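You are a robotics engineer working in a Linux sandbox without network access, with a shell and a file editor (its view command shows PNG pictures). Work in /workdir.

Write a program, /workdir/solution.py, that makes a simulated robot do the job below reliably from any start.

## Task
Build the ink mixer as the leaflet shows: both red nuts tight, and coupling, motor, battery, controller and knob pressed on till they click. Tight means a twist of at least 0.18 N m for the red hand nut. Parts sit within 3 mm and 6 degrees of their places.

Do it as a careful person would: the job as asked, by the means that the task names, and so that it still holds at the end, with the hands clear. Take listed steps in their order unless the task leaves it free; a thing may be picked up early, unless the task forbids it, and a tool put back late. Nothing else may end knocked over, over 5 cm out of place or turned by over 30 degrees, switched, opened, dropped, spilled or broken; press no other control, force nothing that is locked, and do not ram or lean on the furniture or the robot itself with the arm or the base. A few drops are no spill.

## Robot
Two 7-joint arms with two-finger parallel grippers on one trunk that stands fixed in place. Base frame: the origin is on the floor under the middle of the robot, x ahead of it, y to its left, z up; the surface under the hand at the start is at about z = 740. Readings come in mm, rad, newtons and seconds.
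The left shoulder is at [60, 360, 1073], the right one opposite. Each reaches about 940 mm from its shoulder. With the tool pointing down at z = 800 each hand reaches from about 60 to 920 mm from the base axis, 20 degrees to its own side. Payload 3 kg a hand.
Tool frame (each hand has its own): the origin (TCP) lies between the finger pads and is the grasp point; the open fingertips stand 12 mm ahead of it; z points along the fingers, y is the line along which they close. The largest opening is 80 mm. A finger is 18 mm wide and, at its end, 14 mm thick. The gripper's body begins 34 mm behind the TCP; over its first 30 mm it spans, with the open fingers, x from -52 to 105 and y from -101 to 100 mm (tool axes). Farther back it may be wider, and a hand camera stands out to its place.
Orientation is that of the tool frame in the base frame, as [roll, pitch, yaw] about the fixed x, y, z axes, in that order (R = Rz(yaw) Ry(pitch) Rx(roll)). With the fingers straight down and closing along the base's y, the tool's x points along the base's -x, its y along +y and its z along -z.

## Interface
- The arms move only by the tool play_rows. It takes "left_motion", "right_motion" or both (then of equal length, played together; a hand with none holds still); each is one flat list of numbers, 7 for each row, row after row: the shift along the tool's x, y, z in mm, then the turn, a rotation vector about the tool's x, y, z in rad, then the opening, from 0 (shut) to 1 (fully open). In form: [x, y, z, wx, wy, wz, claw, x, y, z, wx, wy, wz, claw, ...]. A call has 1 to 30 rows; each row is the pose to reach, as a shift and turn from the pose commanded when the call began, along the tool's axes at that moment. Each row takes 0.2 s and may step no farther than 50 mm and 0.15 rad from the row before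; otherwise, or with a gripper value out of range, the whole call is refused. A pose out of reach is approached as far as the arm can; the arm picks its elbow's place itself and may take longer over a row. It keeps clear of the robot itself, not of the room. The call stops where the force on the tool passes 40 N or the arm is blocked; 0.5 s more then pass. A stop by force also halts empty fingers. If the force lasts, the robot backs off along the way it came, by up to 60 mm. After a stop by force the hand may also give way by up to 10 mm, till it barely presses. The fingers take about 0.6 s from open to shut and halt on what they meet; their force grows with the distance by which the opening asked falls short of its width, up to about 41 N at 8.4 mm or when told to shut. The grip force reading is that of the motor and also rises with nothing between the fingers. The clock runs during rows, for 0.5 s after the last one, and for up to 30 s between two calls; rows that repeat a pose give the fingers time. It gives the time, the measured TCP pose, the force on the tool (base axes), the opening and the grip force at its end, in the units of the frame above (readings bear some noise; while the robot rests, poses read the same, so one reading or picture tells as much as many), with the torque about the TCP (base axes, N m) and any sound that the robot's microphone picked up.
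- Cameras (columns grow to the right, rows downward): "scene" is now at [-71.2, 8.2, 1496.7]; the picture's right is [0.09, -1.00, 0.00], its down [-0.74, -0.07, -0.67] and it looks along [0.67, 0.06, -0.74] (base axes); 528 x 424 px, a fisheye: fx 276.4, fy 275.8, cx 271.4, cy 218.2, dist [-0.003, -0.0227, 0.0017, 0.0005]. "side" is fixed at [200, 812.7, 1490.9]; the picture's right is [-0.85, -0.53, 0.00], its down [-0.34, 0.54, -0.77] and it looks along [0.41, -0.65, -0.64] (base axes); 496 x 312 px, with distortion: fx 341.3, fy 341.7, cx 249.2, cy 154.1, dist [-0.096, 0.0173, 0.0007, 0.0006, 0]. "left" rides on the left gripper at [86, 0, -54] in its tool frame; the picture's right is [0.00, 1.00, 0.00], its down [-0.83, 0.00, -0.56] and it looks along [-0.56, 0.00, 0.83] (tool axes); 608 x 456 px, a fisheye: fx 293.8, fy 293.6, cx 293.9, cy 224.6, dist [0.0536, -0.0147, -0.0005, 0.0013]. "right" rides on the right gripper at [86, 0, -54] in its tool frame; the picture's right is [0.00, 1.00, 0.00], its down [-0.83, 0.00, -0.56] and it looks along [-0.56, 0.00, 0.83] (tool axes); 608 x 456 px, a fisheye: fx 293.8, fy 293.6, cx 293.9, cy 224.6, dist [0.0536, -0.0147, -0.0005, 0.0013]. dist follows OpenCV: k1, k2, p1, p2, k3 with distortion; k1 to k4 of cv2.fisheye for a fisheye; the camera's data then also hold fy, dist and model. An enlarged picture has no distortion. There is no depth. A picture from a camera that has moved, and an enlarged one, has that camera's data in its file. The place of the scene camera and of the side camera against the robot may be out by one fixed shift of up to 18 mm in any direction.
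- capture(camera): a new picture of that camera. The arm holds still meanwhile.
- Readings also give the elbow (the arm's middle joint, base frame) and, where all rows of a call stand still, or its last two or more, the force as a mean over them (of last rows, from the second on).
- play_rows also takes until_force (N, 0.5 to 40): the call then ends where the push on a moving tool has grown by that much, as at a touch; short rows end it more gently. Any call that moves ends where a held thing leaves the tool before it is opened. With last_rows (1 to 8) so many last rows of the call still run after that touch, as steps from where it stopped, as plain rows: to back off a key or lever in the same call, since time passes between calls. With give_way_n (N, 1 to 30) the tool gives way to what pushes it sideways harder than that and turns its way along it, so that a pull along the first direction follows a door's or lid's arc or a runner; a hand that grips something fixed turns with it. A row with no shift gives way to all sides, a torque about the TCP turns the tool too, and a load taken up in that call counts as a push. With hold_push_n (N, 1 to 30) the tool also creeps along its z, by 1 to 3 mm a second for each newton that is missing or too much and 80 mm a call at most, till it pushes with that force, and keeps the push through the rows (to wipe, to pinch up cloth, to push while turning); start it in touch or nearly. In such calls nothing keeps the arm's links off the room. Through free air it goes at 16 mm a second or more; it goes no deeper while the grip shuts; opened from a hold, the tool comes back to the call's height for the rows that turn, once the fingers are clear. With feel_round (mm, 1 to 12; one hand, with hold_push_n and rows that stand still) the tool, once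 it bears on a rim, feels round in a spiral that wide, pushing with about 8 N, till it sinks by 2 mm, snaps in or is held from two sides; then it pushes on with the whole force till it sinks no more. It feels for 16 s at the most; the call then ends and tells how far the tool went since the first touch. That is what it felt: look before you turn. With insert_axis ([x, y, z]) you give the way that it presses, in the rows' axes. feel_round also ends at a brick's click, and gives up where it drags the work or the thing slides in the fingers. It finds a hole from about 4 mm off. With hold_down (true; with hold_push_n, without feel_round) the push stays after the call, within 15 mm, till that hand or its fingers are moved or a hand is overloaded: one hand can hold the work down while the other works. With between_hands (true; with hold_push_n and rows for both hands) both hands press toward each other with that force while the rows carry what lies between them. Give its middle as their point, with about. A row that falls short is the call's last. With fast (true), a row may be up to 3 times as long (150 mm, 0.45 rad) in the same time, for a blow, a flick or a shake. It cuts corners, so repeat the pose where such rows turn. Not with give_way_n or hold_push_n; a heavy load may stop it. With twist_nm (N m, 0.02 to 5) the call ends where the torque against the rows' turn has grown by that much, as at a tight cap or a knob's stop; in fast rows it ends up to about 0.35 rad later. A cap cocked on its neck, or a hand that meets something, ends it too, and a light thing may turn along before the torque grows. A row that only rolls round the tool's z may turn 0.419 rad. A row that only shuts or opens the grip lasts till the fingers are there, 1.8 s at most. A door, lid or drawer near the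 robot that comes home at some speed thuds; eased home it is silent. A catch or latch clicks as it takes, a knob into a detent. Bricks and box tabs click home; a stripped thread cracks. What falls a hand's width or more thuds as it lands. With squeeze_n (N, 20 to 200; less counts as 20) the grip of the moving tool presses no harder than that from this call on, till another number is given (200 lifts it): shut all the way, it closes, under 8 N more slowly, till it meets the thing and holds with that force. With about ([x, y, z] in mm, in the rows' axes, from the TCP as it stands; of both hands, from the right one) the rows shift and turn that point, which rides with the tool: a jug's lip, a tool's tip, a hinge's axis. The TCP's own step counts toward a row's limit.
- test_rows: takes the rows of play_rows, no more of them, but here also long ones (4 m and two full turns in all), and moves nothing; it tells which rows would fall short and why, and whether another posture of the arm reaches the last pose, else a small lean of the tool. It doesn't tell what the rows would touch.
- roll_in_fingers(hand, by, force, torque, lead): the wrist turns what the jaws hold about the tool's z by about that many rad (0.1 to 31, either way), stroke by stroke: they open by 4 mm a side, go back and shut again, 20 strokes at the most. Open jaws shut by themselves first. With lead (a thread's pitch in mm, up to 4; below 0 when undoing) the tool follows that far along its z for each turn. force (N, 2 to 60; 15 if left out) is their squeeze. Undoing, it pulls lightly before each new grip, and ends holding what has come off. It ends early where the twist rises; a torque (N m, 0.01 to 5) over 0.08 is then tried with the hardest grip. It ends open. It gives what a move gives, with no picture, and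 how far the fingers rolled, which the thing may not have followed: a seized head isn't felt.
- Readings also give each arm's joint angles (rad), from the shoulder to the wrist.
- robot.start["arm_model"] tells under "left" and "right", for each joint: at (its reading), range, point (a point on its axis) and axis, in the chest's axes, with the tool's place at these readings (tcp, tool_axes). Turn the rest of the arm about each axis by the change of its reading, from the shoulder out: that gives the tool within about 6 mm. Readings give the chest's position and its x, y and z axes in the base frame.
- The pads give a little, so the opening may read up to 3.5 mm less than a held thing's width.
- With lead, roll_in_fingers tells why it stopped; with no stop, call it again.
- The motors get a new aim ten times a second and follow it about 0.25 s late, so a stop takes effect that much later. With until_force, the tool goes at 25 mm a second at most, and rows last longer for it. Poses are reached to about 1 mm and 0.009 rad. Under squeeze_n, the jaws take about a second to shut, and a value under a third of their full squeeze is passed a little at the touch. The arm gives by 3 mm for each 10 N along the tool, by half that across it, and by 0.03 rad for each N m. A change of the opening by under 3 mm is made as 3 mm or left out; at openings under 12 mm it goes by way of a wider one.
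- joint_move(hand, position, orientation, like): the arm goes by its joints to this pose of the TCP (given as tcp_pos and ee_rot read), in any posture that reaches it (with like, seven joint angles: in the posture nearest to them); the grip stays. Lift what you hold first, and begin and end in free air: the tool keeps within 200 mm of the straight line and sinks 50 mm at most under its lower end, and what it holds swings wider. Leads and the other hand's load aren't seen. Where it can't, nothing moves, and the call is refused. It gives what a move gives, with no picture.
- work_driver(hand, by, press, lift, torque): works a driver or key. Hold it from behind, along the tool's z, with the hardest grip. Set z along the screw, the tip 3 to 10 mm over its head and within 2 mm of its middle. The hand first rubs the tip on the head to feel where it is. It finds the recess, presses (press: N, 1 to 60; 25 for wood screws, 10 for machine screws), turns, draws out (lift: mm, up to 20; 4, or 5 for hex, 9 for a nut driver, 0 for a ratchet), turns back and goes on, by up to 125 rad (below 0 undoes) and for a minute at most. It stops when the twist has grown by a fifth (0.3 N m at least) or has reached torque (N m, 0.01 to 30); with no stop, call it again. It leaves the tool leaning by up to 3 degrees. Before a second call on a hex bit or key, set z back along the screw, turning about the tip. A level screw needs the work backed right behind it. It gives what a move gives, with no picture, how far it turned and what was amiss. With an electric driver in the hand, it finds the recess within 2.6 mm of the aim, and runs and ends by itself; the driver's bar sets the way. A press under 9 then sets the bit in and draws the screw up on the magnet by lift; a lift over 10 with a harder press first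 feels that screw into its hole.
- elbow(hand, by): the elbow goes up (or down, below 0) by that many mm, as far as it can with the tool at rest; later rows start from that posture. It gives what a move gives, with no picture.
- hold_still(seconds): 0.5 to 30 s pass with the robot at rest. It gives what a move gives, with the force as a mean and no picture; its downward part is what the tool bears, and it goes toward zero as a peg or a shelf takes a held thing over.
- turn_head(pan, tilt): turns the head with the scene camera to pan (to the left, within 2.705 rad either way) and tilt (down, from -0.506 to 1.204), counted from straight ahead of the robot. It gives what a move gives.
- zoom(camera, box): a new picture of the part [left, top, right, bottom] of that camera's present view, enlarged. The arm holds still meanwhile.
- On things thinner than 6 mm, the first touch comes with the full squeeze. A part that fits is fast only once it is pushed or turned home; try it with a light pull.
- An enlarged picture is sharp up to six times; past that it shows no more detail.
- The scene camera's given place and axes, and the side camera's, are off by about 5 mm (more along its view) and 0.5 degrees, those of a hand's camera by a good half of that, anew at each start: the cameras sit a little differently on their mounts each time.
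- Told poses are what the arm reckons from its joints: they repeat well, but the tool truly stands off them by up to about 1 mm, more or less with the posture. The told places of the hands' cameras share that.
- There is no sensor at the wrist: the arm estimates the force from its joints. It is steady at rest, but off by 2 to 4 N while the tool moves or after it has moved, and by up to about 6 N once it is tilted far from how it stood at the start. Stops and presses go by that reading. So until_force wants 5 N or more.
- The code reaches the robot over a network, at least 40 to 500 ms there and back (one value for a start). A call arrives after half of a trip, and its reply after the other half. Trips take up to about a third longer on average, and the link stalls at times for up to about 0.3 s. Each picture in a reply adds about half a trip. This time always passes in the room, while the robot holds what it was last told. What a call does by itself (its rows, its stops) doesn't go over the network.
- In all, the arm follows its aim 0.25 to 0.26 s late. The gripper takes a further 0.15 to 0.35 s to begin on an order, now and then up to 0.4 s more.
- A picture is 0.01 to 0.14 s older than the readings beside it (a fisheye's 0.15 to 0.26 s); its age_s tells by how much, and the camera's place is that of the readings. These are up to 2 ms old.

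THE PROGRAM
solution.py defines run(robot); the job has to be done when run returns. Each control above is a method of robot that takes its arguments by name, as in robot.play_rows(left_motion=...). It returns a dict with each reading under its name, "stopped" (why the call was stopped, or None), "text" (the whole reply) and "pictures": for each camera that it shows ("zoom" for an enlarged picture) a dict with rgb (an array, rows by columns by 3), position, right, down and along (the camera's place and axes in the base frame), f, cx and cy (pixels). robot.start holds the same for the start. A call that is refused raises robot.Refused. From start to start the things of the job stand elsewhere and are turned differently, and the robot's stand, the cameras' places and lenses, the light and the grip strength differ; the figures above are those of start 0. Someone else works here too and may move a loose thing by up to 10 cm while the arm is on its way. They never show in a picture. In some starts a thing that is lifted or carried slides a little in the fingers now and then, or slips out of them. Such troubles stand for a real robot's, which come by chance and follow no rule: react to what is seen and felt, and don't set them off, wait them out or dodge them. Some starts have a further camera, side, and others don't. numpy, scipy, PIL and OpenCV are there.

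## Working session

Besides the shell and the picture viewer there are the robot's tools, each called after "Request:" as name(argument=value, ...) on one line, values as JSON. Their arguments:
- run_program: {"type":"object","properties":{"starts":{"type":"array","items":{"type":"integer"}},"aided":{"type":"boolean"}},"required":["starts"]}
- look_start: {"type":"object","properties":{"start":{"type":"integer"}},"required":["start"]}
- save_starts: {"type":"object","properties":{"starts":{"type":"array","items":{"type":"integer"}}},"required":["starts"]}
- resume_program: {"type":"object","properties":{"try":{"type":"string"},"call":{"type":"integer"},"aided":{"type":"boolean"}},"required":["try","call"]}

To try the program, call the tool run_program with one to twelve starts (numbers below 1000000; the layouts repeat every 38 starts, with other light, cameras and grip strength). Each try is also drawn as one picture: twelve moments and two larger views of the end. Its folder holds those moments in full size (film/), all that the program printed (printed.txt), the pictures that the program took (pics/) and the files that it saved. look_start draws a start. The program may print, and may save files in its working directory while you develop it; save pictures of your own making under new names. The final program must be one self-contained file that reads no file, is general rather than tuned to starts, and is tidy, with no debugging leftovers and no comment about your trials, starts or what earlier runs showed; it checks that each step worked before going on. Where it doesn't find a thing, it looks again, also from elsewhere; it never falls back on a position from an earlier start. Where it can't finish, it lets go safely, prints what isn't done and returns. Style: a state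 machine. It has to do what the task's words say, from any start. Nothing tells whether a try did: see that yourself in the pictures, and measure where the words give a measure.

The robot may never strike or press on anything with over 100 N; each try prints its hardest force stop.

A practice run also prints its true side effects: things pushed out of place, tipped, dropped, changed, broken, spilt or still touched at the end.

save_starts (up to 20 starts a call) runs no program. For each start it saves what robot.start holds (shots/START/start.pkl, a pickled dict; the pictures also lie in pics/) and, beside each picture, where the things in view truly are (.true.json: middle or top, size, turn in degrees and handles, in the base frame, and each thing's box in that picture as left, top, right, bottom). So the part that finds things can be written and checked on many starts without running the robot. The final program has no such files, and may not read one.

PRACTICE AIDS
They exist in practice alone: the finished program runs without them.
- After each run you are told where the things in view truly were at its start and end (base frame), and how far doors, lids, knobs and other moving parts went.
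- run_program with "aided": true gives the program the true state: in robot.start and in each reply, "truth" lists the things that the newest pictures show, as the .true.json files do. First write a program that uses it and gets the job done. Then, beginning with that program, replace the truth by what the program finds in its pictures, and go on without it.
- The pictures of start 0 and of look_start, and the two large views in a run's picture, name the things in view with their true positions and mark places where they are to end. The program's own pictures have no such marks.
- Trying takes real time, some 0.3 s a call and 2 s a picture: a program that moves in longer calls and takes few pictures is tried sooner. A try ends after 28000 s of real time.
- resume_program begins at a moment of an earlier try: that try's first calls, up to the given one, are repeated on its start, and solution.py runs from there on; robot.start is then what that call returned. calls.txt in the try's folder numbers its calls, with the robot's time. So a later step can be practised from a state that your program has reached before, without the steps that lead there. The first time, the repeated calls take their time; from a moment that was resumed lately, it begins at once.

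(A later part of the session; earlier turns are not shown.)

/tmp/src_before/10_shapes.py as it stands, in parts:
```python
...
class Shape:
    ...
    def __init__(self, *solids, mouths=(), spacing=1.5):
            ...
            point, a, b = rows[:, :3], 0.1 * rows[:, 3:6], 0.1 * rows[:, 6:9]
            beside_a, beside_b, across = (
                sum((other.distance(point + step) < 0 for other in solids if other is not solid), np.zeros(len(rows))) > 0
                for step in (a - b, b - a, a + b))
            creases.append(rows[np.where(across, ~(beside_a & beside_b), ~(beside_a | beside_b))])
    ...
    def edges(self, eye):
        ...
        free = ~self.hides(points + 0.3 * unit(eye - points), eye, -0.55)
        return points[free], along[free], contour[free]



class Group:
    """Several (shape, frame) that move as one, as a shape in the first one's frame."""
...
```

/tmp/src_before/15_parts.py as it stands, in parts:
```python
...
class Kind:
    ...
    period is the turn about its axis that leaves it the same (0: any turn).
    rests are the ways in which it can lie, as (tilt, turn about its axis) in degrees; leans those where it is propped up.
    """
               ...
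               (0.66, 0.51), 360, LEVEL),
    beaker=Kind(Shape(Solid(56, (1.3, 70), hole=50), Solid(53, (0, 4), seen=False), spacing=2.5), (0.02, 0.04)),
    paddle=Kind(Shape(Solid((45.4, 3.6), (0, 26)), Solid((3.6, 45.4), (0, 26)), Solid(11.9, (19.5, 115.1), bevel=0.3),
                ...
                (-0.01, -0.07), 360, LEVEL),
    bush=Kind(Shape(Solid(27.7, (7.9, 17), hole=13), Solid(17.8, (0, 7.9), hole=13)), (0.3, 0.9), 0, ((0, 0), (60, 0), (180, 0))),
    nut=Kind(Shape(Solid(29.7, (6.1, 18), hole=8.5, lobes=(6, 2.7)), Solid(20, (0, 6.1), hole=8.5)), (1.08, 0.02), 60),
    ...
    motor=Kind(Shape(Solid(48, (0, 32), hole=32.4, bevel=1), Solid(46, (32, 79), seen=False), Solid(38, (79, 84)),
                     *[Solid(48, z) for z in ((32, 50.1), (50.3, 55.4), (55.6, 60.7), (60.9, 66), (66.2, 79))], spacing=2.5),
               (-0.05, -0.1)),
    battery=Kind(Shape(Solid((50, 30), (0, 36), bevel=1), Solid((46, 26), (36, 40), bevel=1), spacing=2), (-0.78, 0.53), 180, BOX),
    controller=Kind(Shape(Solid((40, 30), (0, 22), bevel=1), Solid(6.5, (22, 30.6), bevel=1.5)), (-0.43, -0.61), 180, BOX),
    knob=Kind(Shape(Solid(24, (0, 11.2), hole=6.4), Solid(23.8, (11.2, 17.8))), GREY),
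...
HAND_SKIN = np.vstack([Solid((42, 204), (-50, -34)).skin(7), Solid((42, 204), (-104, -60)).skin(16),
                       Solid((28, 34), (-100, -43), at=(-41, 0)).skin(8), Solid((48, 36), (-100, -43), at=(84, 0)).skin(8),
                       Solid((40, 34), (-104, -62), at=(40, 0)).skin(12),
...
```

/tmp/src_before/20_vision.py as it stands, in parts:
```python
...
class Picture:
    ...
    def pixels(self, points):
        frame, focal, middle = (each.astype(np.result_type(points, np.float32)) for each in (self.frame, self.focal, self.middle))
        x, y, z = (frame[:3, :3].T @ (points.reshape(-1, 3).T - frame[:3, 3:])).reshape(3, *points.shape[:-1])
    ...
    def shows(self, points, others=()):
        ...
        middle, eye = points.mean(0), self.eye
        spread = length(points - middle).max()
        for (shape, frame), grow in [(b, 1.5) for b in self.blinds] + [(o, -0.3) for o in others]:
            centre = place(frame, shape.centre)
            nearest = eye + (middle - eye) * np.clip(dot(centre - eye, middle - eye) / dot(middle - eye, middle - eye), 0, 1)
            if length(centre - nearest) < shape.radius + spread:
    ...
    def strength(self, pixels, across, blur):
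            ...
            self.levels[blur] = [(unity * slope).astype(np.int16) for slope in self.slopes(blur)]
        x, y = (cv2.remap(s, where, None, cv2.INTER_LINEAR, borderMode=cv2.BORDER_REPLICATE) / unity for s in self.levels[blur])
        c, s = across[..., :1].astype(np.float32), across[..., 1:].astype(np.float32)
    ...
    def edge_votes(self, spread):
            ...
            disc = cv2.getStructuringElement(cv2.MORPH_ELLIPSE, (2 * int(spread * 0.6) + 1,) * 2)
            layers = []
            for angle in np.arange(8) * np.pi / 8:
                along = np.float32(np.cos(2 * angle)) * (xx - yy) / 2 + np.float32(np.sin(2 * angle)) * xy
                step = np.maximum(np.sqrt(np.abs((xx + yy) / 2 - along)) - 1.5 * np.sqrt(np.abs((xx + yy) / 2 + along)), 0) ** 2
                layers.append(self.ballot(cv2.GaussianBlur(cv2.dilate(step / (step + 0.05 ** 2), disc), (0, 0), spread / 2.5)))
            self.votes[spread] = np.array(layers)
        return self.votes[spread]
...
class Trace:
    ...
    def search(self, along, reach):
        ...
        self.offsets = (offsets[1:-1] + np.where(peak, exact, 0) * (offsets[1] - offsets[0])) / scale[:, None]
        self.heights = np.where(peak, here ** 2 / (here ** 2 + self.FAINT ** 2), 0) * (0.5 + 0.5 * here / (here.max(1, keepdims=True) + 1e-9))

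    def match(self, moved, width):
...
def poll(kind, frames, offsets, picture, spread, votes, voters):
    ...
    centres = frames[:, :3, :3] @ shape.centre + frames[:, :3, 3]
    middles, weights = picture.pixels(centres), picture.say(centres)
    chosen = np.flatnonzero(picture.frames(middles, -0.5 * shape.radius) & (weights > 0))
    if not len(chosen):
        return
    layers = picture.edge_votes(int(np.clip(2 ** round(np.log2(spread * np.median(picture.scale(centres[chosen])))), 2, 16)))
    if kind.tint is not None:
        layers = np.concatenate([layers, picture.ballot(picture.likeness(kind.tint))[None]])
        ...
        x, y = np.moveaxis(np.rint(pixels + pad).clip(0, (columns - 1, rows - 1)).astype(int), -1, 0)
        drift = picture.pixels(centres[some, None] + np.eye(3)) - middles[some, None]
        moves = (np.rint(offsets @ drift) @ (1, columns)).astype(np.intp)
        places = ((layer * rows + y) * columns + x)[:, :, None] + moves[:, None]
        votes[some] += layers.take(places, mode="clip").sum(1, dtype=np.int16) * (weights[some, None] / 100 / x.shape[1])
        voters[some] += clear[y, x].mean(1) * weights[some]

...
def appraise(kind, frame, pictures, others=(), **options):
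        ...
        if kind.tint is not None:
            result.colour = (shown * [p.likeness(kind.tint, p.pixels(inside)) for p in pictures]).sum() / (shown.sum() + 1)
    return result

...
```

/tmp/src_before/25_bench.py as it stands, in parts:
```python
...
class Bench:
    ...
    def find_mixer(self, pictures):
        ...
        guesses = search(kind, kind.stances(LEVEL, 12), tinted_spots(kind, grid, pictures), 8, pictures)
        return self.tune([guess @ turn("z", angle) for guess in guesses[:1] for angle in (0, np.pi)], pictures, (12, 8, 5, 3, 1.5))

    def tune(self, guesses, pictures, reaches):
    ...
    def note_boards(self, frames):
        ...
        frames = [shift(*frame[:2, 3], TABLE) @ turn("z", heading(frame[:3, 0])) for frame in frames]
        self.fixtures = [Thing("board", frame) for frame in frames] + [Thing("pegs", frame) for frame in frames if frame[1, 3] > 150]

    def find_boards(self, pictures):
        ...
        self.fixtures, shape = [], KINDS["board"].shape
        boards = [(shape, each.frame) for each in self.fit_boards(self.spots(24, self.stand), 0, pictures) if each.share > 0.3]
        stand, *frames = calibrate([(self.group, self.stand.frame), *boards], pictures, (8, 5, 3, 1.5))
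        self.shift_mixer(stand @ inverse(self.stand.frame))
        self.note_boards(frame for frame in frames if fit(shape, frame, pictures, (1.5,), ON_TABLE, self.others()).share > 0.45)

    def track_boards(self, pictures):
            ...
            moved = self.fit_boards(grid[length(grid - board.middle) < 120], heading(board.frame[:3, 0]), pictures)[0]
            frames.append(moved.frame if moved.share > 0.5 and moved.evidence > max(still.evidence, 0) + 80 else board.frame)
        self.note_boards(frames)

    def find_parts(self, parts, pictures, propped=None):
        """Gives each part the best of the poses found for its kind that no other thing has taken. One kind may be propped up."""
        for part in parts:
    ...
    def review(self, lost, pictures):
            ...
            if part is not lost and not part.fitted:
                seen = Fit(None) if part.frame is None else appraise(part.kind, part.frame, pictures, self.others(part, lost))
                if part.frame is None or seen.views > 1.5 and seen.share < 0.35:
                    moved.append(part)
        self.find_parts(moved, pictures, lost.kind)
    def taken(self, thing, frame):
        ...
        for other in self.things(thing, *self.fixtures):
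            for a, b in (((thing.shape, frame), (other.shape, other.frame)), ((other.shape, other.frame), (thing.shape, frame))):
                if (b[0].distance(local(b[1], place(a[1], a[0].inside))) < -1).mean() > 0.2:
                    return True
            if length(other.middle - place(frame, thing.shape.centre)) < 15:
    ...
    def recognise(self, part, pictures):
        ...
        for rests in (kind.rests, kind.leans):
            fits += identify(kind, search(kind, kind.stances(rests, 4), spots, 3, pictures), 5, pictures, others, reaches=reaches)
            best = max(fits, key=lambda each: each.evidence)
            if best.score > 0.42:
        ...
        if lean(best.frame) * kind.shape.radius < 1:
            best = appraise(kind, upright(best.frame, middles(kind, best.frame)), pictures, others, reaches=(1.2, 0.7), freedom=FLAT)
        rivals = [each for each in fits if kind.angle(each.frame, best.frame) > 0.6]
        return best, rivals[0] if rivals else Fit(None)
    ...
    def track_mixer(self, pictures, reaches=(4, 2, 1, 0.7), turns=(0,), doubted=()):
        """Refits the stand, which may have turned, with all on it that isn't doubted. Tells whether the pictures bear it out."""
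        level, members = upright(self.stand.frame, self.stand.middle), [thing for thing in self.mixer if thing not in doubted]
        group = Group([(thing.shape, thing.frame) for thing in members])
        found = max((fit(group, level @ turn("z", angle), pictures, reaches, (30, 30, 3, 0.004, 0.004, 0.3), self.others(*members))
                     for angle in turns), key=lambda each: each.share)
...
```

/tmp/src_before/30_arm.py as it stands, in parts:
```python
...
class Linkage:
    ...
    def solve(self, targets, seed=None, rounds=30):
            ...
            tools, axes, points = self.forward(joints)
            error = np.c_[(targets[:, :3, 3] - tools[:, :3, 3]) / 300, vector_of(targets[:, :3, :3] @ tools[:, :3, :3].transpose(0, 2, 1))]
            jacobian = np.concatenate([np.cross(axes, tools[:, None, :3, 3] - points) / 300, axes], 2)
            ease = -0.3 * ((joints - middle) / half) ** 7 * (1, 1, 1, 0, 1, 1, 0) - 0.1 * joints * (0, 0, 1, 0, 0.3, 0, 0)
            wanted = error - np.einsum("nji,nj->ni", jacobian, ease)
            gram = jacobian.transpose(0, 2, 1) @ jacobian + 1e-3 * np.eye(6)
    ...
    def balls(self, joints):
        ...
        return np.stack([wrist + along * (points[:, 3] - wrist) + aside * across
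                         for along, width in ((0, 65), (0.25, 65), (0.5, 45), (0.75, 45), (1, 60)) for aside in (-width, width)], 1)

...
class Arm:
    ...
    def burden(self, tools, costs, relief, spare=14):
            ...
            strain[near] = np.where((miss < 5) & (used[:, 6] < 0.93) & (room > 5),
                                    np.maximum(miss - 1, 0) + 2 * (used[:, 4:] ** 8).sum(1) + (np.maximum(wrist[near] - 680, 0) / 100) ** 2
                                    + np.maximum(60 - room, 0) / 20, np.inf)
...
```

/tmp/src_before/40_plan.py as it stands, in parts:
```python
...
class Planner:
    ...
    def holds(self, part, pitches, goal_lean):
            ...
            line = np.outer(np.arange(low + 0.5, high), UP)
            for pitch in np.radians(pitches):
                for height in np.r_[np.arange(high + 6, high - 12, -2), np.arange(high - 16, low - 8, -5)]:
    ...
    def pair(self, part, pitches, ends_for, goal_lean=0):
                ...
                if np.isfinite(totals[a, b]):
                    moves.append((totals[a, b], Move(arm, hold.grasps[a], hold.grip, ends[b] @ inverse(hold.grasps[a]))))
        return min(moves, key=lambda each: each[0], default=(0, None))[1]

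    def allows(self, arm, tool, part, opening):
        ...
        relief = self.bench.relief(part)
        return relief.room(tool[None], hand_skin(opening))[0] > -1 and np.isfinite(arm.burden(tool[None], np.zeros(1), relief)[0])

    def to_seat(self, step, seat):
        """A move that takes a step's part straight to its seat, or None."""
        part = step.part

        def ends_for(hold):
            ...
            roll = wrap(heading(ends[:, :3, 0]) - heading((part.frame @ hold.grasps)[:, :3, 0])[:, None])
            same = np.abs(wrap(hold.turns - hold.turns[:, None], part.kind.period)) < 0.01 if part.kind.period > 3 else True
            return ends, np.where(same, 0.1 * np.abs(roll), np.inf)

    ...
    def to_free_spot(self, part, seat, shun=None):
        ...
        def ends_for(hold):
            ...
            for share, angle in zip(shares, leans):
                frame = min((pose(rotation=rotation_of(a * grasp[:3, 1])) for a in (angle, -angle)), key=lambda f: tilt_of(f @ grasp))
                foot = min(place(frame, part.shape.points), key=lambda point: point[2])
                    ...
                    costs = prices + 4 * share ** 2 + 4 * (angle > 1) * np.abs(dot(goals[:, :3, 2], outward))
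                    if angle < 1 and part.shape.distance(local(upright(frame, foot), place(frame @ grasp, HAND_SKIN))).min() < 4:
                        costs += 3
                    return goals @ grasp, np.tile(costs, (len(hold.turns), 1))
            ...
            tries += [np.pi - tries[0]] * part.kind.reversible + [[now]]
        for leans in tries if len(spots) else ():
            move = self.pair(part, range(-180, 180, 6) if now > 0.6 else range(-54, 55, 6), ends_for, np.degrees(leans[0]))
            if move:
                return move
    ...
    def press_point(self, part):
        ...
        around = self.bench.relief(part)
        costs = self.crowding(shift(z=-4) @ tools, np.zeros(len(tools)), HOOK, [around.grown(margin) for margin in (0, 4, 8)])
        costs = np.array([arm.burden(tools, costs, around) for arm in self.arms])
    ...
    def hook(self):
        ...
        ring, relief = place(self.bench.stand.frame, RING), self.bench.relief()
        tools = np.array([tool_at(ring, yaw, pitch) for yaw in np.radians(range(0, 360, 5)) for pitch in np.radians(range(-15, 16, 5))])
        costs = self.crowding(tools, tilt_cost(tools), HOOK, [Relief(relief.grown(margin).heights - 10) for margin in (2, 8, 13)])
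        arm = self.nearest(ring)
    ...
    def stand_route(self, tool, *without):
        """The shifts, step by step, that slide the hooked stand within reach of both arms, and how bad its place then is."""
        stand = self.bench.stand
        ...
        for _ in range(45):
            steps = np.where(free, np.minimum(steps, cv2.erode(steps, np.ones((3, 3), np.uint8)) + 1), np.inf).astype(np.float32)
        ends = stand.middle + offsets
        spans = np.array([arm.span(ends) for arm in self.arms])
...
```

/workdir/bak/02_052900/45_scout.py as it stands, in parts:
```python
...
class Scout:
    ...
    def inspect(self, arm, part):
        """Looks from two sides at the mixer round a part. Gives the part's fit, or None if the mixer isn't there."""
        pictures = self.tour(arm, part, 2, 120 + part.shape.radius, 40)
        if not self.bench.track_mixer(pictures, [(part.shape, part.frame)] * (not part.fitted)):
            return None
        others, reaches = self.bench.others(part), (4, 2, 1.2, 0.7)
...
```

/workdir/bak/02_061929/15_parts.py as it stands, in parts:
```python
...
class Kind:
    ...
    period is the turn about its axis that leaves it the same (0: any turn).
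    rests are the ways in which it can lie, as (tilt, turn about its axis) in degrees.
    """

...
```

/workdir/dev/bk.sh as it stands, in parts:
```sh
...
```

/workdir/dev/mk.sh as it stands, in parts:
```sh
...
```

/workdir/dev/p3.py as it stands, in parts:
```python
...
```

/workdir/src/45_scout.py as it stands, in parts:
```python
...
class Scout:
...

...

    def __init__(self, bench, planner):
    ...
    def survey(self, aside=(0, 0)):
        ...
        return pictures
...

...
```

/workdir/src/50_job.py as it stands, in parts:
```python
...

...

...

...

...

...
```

```bash
cd /workdir && cat > /tmp/wrap.py <<'EOF'
import sys; sys.path.insert(0, 'dev')
def sub(p, a, b):
    s = open(p).read(); assert s.count(a) == 1, (p, a, s.count(a)); open(p, 'w').write(s.replace(a, b))
def br(p, a, b, col=None):
    """break between a and b, aligning b after the innermost open bracket"""
    s = open(p).read(); assert s.count(a + " " + b) == 1, (p, a, b, s.count(a + " " + b))
    i = s.index(a + " " + b) + len(a); ls = s.rfind("\n", 0, i) + 1
    stack = []
    for k in range(ls, i):
        if s[k] in "([{": stack.append(k - ls)
        elif s[k] in ")]}" and stack: stack.pop()
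    if col is None:
        col = stack[-1] + 1 if stack else len(s[ls:]) - len(s[ls:].lstrip(" "))
    open(p, 'w').write(s[:i] + "\n" + " " * col + s[i + 1:])
P = 'src/10_shapes.py'
sub(P, '''            beside_a, beside_b, across = (
                sum((other.distance(point + step) < 0 for other in solids if other is not solid), np.zeros(len(rows))) > 0
''', '''            others = [other for other in solids if other is not solid]
            beside_a, beside_b, across = (
                sum((other.distance(point + step) < 0 for other in others), np.zeros(len(rows))) > 0
''')
sub(P, "contour[free]\n\n\n\nclass Group", "contour[free]\n\n\nclass Group")
P = 'src/15_parts.py'
sub(P, "as (tilt, turn about its axis) in degrees; leans those where it is propped up.", "as (tilt, turn about its axis) in degrees.\n    leans are those in which it is propped up.")
br(P, "Solid(17.8, (0, 7.9), hole=13)),", "(0.3, 0.9)")
br(P, "(60.9, 66), (66.2, 79))],", "spacing=2.5")
br(P, "(36, 40), bevel=1), spacing=2),", "(-0.78")
br(P, "(22, 30.6), bevel=1.5)),", "(-0.43")
br(P, "at=(-41, 0)).skin(8),", "Solid((48")
P = 'src/20_vision.py'
br(P, "np.result_type(points, np.float32))", "for each")
sub(P, '''        spread = length(points - middle).max()
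''', '''        spread, sight = length(points - middle).max(), middle - eye
''')
sub(P, "eye + (middle - eye) * np.clip(dot(centre - eye, middle - eye) / dot(middle - eye, middle - eye), 0, 1)", "eye + sight * np.clip(dot(centre - eye, sight) / dot(sight, sight), 0, 1)")
br(P, "cv2.BORDER_REPLICATE) / unity", "for s in")
sub(P, '''                step = np.maximum(np.sqrt(np.abs((xx + yy) / 2 - along)) - 1.5 * np.sqrt(np.abs((xx + yy) / 2 + along)), 0) ** 2
                layers.append(self.ballot(cv2.GaussianBlur(cv2.dilate(step / (step + 0.05 ** 2), disc), (0, 0), spread / 2.5)))
''', '''                step = np.maximum(np.sqrt(np.abs(mean - along)) - 1.5 * np.sqrt(np.abs(mean + along)), 0) ** 2
                near = cv2.dilate(step / (step + 0.05 ** 2), disc)
                layers.append(self.ballot(cv2.GaussianBlur(near, (0, 0), spread / 2.5)))
''')
sub(P, '''            layers = []
            for angle in np.arange(8)''', '''            layers, mean = [], (xx + yy) / 2
            for angle in np.arange(8)''')
sub(P, '''        self.heights = np.where(peak, here ** 2 / (here ** 2 + self.FAINT ** 2), 0) * (0.5 + 0.5 * here / (here.max(1, keepdims=True) + 1e-9))
''', '''        rank = 0.5 + 0.5 * here / (here.max(1, keepdims=True) + 1e-9)
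        self.heights = np.where(peak, here ** 2 / (here ** 2 + self.FAINT ** 2), 0) * rank
''')
sub(P, '''    layers = picture.edge_votes(int(np.clip(2 ** round(np.log2(spread * np.median(picture.scale(centres[chosen])))), 2, 16)))
''', '''    scale = np.median(picture.scale(centres[chosen]))
    layers = picture.edge_votes(int(np.clip(2 ** round(np.log2(spread * scale)), 2, 16)))
''')
sub(P, '''        votes[some] += layers.take(places, mode="clip").sum(1, dtype=np.int16) * (weights[some, None] / 100 / x.shape[1])
''', '''        totals = layers.take(cells, mode="clip").sum(1, dtype=np.int16)
        votes[some] += totals * (weights[some, None] / 100 / x.shape[1])
''')
sub(P, "        places = ((layer * rows", "        cells = ((layer * rows")
sub(P, "    middles, weights = picture.pixels(centres), picture.say(centres)\n    chosen = np.flatnonzero(picture.frames(middles,", "    images, weights = picture.pixels(centres), picture.say(centres)\n    chosen = np.flatnonzero(picture.frames(images,")
sub(P, "np.eye(3)) - middles[some, None]", "np.eye(3)) - images[some, None]")
sub(P, '''            result.colour = (shown * [p.likeness(kind.tint, p.pixels(inside)) for p in pictures]).sum() / (shown.sum() + 1)
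''', '''            likeness = [p.likeness(kind.tint, p.pixels(inside)) for p in pictures]
            result.colour = (shown * likeness).sum() / (shown.sum() + 1)
''')
P = 'src/25_bench.py'
sub(P, '''        return self.tune([guess @ turn("z", angle) for guess in guesses[:1] for angle in (0, np.pi)], pictures, (12, 8, 5, 3, 1.5))
''', '''        both_ends = [guess @ turn("z", angle) for guess in guesses[:1] for angle in (0, np.pi)]
        return self.tune(both_ends, pictures, (12, 8, 5, 3, 1.5))
''')
sub(P, '''[Thing("board", frame) for frame in frames] + [Thing("pegs",''', '''[Thing("board", frame) for frame in frames]\n        self.fixtures += [Thing("pegs",''')
br(P, "self.stand), 0, pictures)", "if each.share")
br(P, "self.note_boards(frame for frame in frames", "if fit(")
sub(P, '''            frames.append(moved.frame if moved.share > 0.5 and moved.evidence > max(still.evidence, 0) + 80 else board.frame)
''', '''            pushed = moved.share > 0.5 and moved.evidence > max(still.evidence, 0) + 80
            frames.append(moved.frame if pushed else board.frame)
''')
sub(P, "Gives each part the best of the poses found for its kind that no other thing has taken. One kind may be propped up.", "Gives each part the best pose found for its kind that no other thing has. One kind may be propped up.")
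sub(P, '''                seen = Fit(None) if part.frame is None else appraise(part.kind, part.frame, pictures, self.others(part, lost))
                if part.frame is None or seen.views > 1.5 and seen.share < 0.35:
''', '''                others = self.others(part, lost)
                seen = Fit(None) if part.frame is None else appraise(part.kind, part.frame, pictures, others)
                if part.frame is None or seen.views > 1.5 and seen.share < 0.35:
''')
sub(P, '''            for a, b in (((thing.shape, frame), (other.shape, other.frame)), ((other.shape, other.frame), (thing.shape, frame))):
                if (b[0].distance(local(b[1], place(a[1], a[0].inside))) < -1).mean() > 0.2:
''', '''            pair = (thing.shape, frame), (other.shape, other.frame)
            for (inner, here), (outer, there) in (pair, pair[::-1]):
                if (outer.distance(local(there, place(here, inner.inside))) < -1).mean() > 0.2:
''')
sub(P, '''            fits += identify(kind, search(kind, kind.stances(rests, 4), spots, 3, pictures), 5, pictures, others, reaches=reaches)
''', '''            guesses = search(kind, kind.stances(rests, 4), spots, 3, pictures)
            fits += identify(kind, guesses, 5, pictures, others, reaches=reaches)
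''')
sub(P, '''            best = appraise(kind, upright(best.frame, middles(kind, best.frame)), pictures, others, reaches=(1.2, 0.7), freedom=FLAT)
''', '''            level = upright(best.frame, middles(kind, best.frame))
            best = appraise(kind, level, pictures, others, reaches=(1.2, 0.7), freedom=FLAT)
''')
sub(P, "Refits the stand, which may have turned, with all on it that isn't doubted. Tells whether the pictures bear it out.", "Refits the stand, which may have turned, with all on it that isn't doubted. Tells whether it is there.")
sub(P, '''        level, members = upright(self.stand.frame, self.stand.middle), [thing for thing in self.mixer if thing not in doubted]
''', '''        members = [thing for thing in self.mixer if thing not in doubted]
        level, others = upright(self.stand.frame, self.stand.middle), self.others(*members)
''')
sub(P, "0.004, 0.3), self.others(*members))", "0.004, 0.3), others)")
P = 'src/30_arm.py'
br(P, "tools[:, :3, 3]) / 300,", "vector_of(")
sub(P, '''            ease = -0.3 * ((joints - middle) / half) ** 7 * (1, 1, 1, 0, 1, 1, 0) - 0.1 * joints * (0, 0, 1, 0, 0.3, 0, 0)
''', '''            ease = (-0.3 * ((joints - middle) / half) ** 7 * (1, 1, 1, 0, 1, 1, 0)
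                    - 0.1 * joints * (0, 0, 1, 0, 0.3, 0, 0))
''')
br(P, "(0.75, 45), (1, 60))", "for aside")
br(P, "** 8).sum(1)", "+ (np.maximum(wrist")
P = 'src/40_plan.py'
sub(P, '''                    moves.append((totals[a, b], Move(arm, hold.grasps[a], hold.grip, ends[b] @ inverse(hold.grasps[a]))))
''', '''                    grasp = hold.grasps[a]
                    moves.append((totals[a, b], Move(arm, grasp, hold.grip, ends[b] @ inverse(grasp))))
''')
sub(P, '''        return relief.room(tool[None], hand_skin(opening))[0] > -1 and np.isfinite(arm.burden(tool[None], np.zeros(1), relief)[0])
''', '''        return (relief.room(tool[None], hand_skin(opening))[0] > -1
                and np.isfinite(arm.burden(tool[None], np.zeros(1), relief)[0]))
''')
sub(P, '''            same = np.abs(wrap(hold.turns - hold.turns[:, None], part.kind.period)) < 0.01 if part.kind.period > 3 else True
''', '''            same = period <= 3 or np.abs(wrap(hold.turns - hold.turns[:, None], period)) < 0.01
''')
sub(P, '''or None."""
        part = step.part
''', '''or None."""
        part, period = step.part, step.part.kind.period
''')
br(P, "for a in (angle, -angle)),", "key=")
sub(P, '''                    if angle < 1 and part.shape.distance(local(upright(frame, foot), place(frame @ grasp, HAND_SKIN))).min() < 4:
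''', '''                    palm = local(upright(frame, foot), place(frame @ grasp, HAND_SKIN))
                    if angle < 1 and part.shape.distance(palm).min() < 4:
''')
sub(P, '''        for leans in tries if len(spots) else ():
            move = self.pair(part, range(-180, 180, 6) if now > 0.6 else range(-54, 55, 6), ends_for, np.degrees(leans[0]))
''', '''        pitches = range(-180, 180, 6) if now > 0.6 else range(-54, 55, 6)
        for leans in tries if len(spots) else ():
            move = self.pair(part, pitches, ends_for, np.degrees(leans[0]))
''')
br(P, "np.zeros(len(tools)), HOOK,", "[around")
br(P, "for yaw in np.radians(range(0, 360, 5))", "for pitch")
br(P, "tilt_cost(tools), HOOK,", "[Relief(")
sub(P, "The shifts, step by step, that slide the hooked stand within reach of both arms, and how bad its place then is.", "The shifts, step by step, that slide the hooked stand within both arms' reach, and its place's cost.")
sub(P, '''            steps = np.where(free, np.minimum(steps, cv2.erode(steps, np.ones((3, 3), np.uint8)) + 1), np.inf).astype(np.float32)
''', '''            onward = cv2.erode(steps, np.ones((3, 3), np.uint8)) + 1
            steps = np.where(free, np.minimum(steps, onward), np.inf).astype(np.float32)
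''')
P = 'src/45_scout.py'
sub(P, '''    VIEWS = dict(left=((550, 400, 0), (600, 580, -90), (720, 620, -90), (800, 550, -135), (700, 300, -90), (750, 150, 45)),
                 right=((550, -150, 0), (600, -300, 90), (720, -300, 90), (800, -300, -45), (650, -50, -90), (650, 100, 135)))
''', '''    VIEWS = dict(
        left=((550, 400, 0), (600, 580, -90), (720, 620, -90), (800, 550, -135), (700, 300, -90), (750, 150, 45)),
        right=((550, -150, 0), (600, -300, 90), (720, -300, 90), (800, -300, -45), (650, -50, -90), (650, 100, 135)))
''')
sub(P, '''                arm.travel(tool_at((x + aside[0], y + aside[1], TABLE + 240), np.radians(yaw), 0.25), self.bench.relief())
''', '''                view = tool_at((x + aside[0], y + aside[1], TABLE + 240), np.radians(yaw), 0.25)
                arm.travel(view, self.bench.relief())
''')
br(P, "(5, 3, 1.5, 1, 0.7))", "for arm")
sub(P, '''        pictures, on_stand = self.tour(arm, part, 2, 120 + part.shape.radius, 40), inverse(self.bench.stand.frame) @ part.frame
''', '''        pictures = self.tour(arm, part, 2, 120 + part.shape.radius, 40)
        on_stand = inverse(self.bench.stand.frame) @ part.frame
''')
sub(P, '''        others, reaches = self.bench.others(part), (4, 2, 1.2, 0.7)
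        straight = appraise(part.kind, upright(part.frame, part.middle), pictures, others, reaches=reaches, freedom=FLAT)
        free = max((appraise(part.kind, shift(z=height) @ part.frame, pictures, others, reaches=reaches) for height in (0, 5, 10)),
                   key=lambda each: each.evidence)
''', '''        level, others, reaches = upright(part.frame, part.middle), self.bench.others(part), (4, 2, 1.2, 0.7)
        straight = appraise(part.kind, level, pictures, others, reaches=reaches, freedom=FLAT)
        free = max((appraise(part.kind, shift(z=height) @ part.frame, pictures, others, reaches=reaches)
                    for height in (0, 5, 10)), key=lambda each: each.evidence)
''')
P = 'src/50_job.py'
sub(P, '''        return length(error[:2]) < 2.6 and abs(error[2]) < 2.2 and askew < 0.09 and (step.fast or step.finish == "leave")
''', '''        seated = length(error[:2]) < 2.6 and abs(error[2]) < 2.2 and askew < 0.09
        return seated and (step.fast or step.finish == "leave")
''')
sub(P, '''        left = [step for step in self.steps if not step.part.fitted] or [step for step in self.steps if step.shaken and self.on_top(step)]
''', '''        left = ([step for step in self.steps if not step.part.fitted]
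                or [step for step in self.steps if step.shaken and self.on_top(step)])
''')
br(P, "reaches=(8, 4, 2, 1),", "turns=")
sub(P, '''        return self.clear(steps[0], way) if steps and self.tries[self.step, "make_room"] > 1 else self.again(self.search, 8)
''', '''        if steps and self.tries[self.step, "make_room"] > 1:
            return self.clear(steps[0], way)
        return self.again(self.search, 8)
''')
sub(P, '''        load = place(self.hold, self.part.shape.points)
        return self.holding and self.arm.travel(self.tool_for(frame), self.bench.relief(self.part), load) and self.holding
''', '''        load, relief = place(self.hold, self.part.shape.points), self.bench.relief(self.part)
        return self.holding and self.arm.travel(self.tool_for(frame), relief, load) and self.holding
''')
sub(P, '''        tool, part, grasp = self.arm.tool, self.part, self.move.grasp
''', '''        tool, part, grasp, others = self.arm.tool, self.part, self.move.grasp, self.bench.others(self.part)
''')
sub(P, "freedom, self.bench.others(part), tool[:3, :3])", "freedom, others, tool[:3, :3])")
br(P, "> 0.2)], range(0, 25, 3),", "(0, -0.1")
sub(P, "Lowers the part to a goal, feeling for the way where it catches, and at least so often. Tells whether it got there.", "Lowers the part to a goal, feeling round where it catches, at least so often. Tells whether it got there.")
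EOF
python3 /tmp/wrap.py && awk 'length > 120 {print FILENAME":"FNR": "$0}' src/*.py; cat /tmp/src_before/*.py > /tmp/a.py; cat src/*.py > /tmp/b.py; python3 - <<'EOF'
import ast
def defs(p):
    t=ast.parse(open(p).read()); d={}
    def walk(n,pre):
        for i,x in enumerate(n.body):
            if isinstance(x,ast.ClassDef): walk(x,pre+x.name+'.')
            elif isinstance(x,ast.FunctionDef): d[pre+x.name]=ast.dump(x)
            else: d[pre+str(i)]=ast.dump(x)
    walk(t,''); return d
a,b=defs('/tmp/a.py'),defs('/tmp/b.py')
print([k for k in a if a[k]!=b.get(k)], set(b)-set(a))
EOF
diff /tmp/a.py /tmp/b.py | grep '^>' | cut -c1-140
```

```text
['Shape.__init__', 'Kind.0', 'Picture.shows', 'Picture.edge_votes', 'Trace.search', 'poll', 'appraise', 'Bench.find_mixer', 'Bench.note_boards', 'Bench.track_boards', 'Bench.find_parts', 'Bench.review', 'Bench.taken', 'Bench.recognise', 'Bench.track_mixer', 'Planner.pair', 'Planner.to_seat', 'Planner.to_free_spot', 'Planner.stand_route', 'Scout.survey', 'Scout.inspect', 'Builder.done', 'Builder.make_room', 'Builder.bring', 'Builder.measure_hold', 'Builder.lower'] set()
>             others = [other for other in solids if other is not solid]
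>                 sum((other.distance(point + step) < 0 for other in others), np.zeros(len(rows))) > 0
>     rests are the ways in which it can lie, as (tilt, turn about its axis) in degrees.
>     leans are those in which it is propped up.
>     bush=Kind(Shape(Solid(27.7, (7.9, 17), hole=13), Solid(17.8, (0, 7.9), hole=13)),
>               (0.3, 0.9), 0, ((0, 0), (60, 0), (180, 0))),
>                      *[Solid(48, z) for z in ((32, 50.1), (50.3, 55.4), (55.6, 60.7), (60.9, 66), (66.2, 79))],
>                      spacing=2.5),
>     battery=Kind(Shape(Solid((50, 30), (0, 36), bevel=1), Solid((46, 26), (36, 40), bevel=1), spacing=2),
>                  (-0.78, 0.53), 180, BOX),
>     controller=Kind(Shape(Solid((40, 30), (0, 22), bevel=1), Solid(6.5, (22, 30.6), bevel=1.5)),
>                     (-0.43, -0.61), 180, BOX),
>                        Solid((28, 34), (-100, -43), at=(-41, 0)).skin(8),
>                        Solid((48, 36), (-100, -43), at=(84, 0)).skin(8),
>         frame, focal, middle = (each.astype(np.result_type(points, np.float32))
>                                 for each in (self.frame, self.focal, self.middle))
>         spread, sight = length(points - middle).max(), middle - eye
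>             nearest = eye + sight * np.clip(dot(centre - eye, sight) / dot(sight, sight), 0, 1)
>         x, y = (cv2.remap(s, where, None, cv2.INTER_LINEAR, borderMode=cv2.BORDER_REPLICATE) / unity
>                 for s in self.levels[blur])
>             layers, mean = [], (xx + yy) / 2
>                 step = np.maximum(np.sqrt(np.abs(mean - along)) - 1.5 * np.sqrt(np.abs(mean + along)), 0) ** 2
>                 near = cv2.dilate(step / (step + 0.05 ** 2), disc)
>                 layers.append(self.ballot(cv2.GaussianBlur(near, (0, 0), spread / 2.5)))
>         rank = 0.5 + 0.5 * here / (here.max(1, keepdims=True) + 1e-9)
>         self.heights = np.where(peak, here ** 2 / (here ** 2 + self.FAINT ** 2), 0) * rank
>     images, weights = picture.pixels(centres), picture.say(centres)
>     chosen = np.flatnonzero(picture.frames(images, -0.5 * shape.radius) & (weights > 0))
>     scale = np.median(picture.scale(centres[chosen]))
>     layers = picture.edge_votes(int(np.clip(2 ** round(np.log2(spread * scale)), 2, 16)))
>         drift = picture.pixels(centres[some, None] + np.eye(3)) - images[some, None]
>         cells = ((layer * rows + y) * columns + x)[:, :, None] + moves[:, None]
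>         totals = layers.take(cells, mode="clip").sum(1, dtype=np.int16)
>         votes[some] += totals * (weights[some, None] / 100 / x.shape[1])
>             likeness = [p.likeness(kind.tint, p.pixels(inside)) for p in pictures]
>             result.colour = (shown * likeness).sum() / (shown.sum() + 1)
>         both_ends = [guess @ turn("z", angle) for guess in guesses[:1] for angle in (0, np.pi)]
>         return self.tune(both_ends, pictures, (12, 8, 5, 3, 1.5))
>         self.fixtures = [Thing("board", frame) for frame in frames]
>         self.fixtures += [Thing("pegs", frame) for frame in frames if frame[1, 3] > 150]
>         boards = [(shape, each.frame) for each in self.fit_boards(self.spots(24, self.stand), 0, pictures)
>                   if each.share > 0.3]
>         self.note_boards(frame for frame in frames
>                          if fit(shape, frame, pictures, (1.5,), ON_TABLE, self.others()).share > 0.45)
>             pushed = moved.share > 0.5 and moved.evidence > max(still.evidence, 0) + 80
>             frames.append(moved.frame if pushed else board.frame)
>         """Gives each part the best pose found for its kind that no other thing has. One kind may be propped up."""
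>                 others = self.others(part, lost)
>                 seen = Fit(None) if part.frame is None else appraise(part.kind, part.frame, pictures, others)
>             pair = (thing.shape, frame), (other.shape, other.frame)
>             for (inner, here), (outer, there) in (pair, pair[::-1]):
>                 if (outer.distance(local(there, place(here, inner.inside))) < -1).mean() > 0.2:
>             guesses = search(kind, kind.stances(rests, 4), spots, 3, pictures)
>             fits += identify(kind, guesses, 5, pictures, others, reaches=reaches)
>             level = upright(best.frame, middles(kind, best.frame))
>             best = appraise(kind, level, pictures, others, reaches=(1.2, 0.7), freedom=FLAT)
>         """Refits the stand, which may have turned, with all on it that isn't doubted. Tells whether it is there."""
>         members = [thing for thing in self.mixer if thing not in doubted]
>         level, others = upright(self.stand.frame, self.stand.middle), self.others(*members)
>         found = max((fit(group, level @ turn("z", angle), pictures, reaches, (30, 30, 3, 0.004, 0.004, 0.3), others)
>             error = np.c_[(targets[:, :3, 3] - tools[:, :3, 3]) / 300,
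>                           vector_of(targets[:, :3, :3] @ tools[:, :3, :3].transpose(0, 2, 1))]
>             ease = (-0.3 * ((joints - middle) / half) ** 7 * (1, 1, 1, 0, 1, 1, 0)
>                     - 0.1 * joints * (0, 0, 1, 0, 0.3, 0, 0))
>                          for along, width in ((0, 65), (0.25, 65), (0.5, 45), (0.75, 45), (1, 60))
>                          for aside in (-width, width)], 1)
>                                     np.maximum(miss - 1, 0) + 2 * (used[:, 4:] ** 8).sum(1)
>                                     + (np.maximum(wrist[near] - 680, 0) / 100) ** 2
>                     grasp = hold.grasps[a]
>                     moves.append((totals[a, b], Move(arm, grasp, hold.grip, ends[b] @ inverse(grasp))))
>         return (relief.room(tool[None], hand_skin(opening))[0] > -1
>                 and np.isfinite(arm.burden(tool[None], np.zeros(1), relief)[0]))
>         part, period = step.part, step.part.kind.period
>             same = period <= 3 or np.abs(wrap(hold.turns - hold.turns[:, None], period)) < 0.01
>                 frame = min((pose(rotation=rotation_of(a * grasp[:3, 1])) for a in (angle, -angle)),
>                             key=lambda f: tilt_of(f @ grasp))
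>                     palm = local(upright(frame, foot), place(frame @ grasp, HAND_SKIN))
>                     if angle < 1 and part.shape.distance(palm).min() < 4:
>         pitches = range(-180, 180, 6) if now > 0.6 else range(-54, 55, 6)
>             move = self.pair(part, pitches, ends_for, np.degrees(leans[0]))
>         costs = self.crowding(shift(z=-4) @ tools, np.zeros(len(tools)), HOOK,
>                               [around.grown(margin) for margin in (0, 4, 8)])
>         tools = np.array([tool_at(ring, yaw, pitch) for yaw in np.radians(range(0, 360, 5))
>                           for pitch in np.radians(range(-15, 16, 5))])
>         costs = self.crowding(tools, tilt_cost(tools), HOOK,
>                               [Relief(relief.grown(margin).heights - 10) for margin in (2, 8, 13)])
>         """The shifts, step by step, that slide the hooked stand within both arms' reach, and its place's cost."""
>             onward = cv2.erode(steps, np.ones((3, 3), np.uint8)) + 1
>             steps = np.where(free, np.minimum(steps, onward), np.inf).astype(np.float32)
>     VIEWS = dict(
>         left=((550, 400, 0), (600, 580, -90), (720, 620, -90), (800, 550, -135), (700, 300, -90), (750, 150, 45)),
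>         right=((550, -150, 0), (600, -300, 90), (720, -300, 90), (800, -300, -45), (650, -50, -90), (650, 100, 135)))
>                 view = tool_at((x + aside[0], y + aside[1], TABLE + 240), np.radians(yaw), 0.25)
>                 arm.travel(view, self.bench.relief())
>         return any([self.bench.tune([stand.frame], self.tour(arm, stand, 3, 170, 0), (5, 3, 1.5, 1, 0.7))
>                     for arm in self.arms[::-1]])
>         pictures = self.tour(arm, part, 2, 120 + part.shape.radius, 40)
>         on_stand = inverse(self.bench.stand.frame) @ part.frame
>         level, others, reaches = upright(part.frame, part.middle), self.bench.others(part), (4, 2, 1.2, 0.7)
>         straight = appraise(part.kind, level, pictures, others, reaches=reaches, freedom=FLAT)
>         free = max((appraise(part.kind, shift(z=height) @ part.frame, pictures, others, reaches=reaches)
>                     for height in (0, 5, 10)), key=lambda each: each.evidence)
>         seated = length(error[:2]) < 2.6 and abs(error[2]) < 2.2 and askew < 0.09
>         return seated and (step.fast or step.finish == "leave")
>         left = ([step for step in self.steps if not step.part.fitted]
>                 or [step for step in self.steps if step.shaken and self.on_top(step)])
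>             seen = self.bench.track_mixer([arm.zoom(stand.points, 10)], reaches=(8, 4, 2, 1),
>                                           turns=np.linspace(-0.3, 0.3, 7))
>         if steps and self.tries[self.step, "make_room"] > 1:
>             return self.clear(steps[0], way)
>         return self.again(self.search, 8)
>         load, relief = place(self.hold, self.part.shape.points), self.bench.relief(self.part)
>         return self.holding and self.arm.travel(self.tool_for(frame), relief, load) and self.holding
>         tool, part, grasp, others = self.arm.tool, self.part, self.move.grasp, self.bench.others(self.part)
>             return fit(part.shape, tool @ hold, [picture], (4, 2, 1, 0.7), freedom, others, tool[:3, :3])
>             guesses = product(ups[:1 + (length(ups[0] - ups[1]) > 0.2)], range(0, 25, 3),
>                               (0, -0.1, 0.1, -0.2, 0.2), (0, -0.06, 0.06))
>         """Lowers the part to a goal, feeling round where it catches, at least so often. Tells whether it got there."""
```

```bash
cd /workdir && dev/mk.sh && grep -n "^RESUME\|^STOP" solution.py && cd dev && timeout 500 python3 p3.py 034_start148 179 | tail -8; cd ..
```

```text
2210:RESUME = None  #R
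2319:STOP = None
make_room 5.581710577011108
locate spacer [720.0, 370.0, 791.8] 8.52951431274414
pick [560.0, 610.0, 740.0] 0.35163378715515137
```

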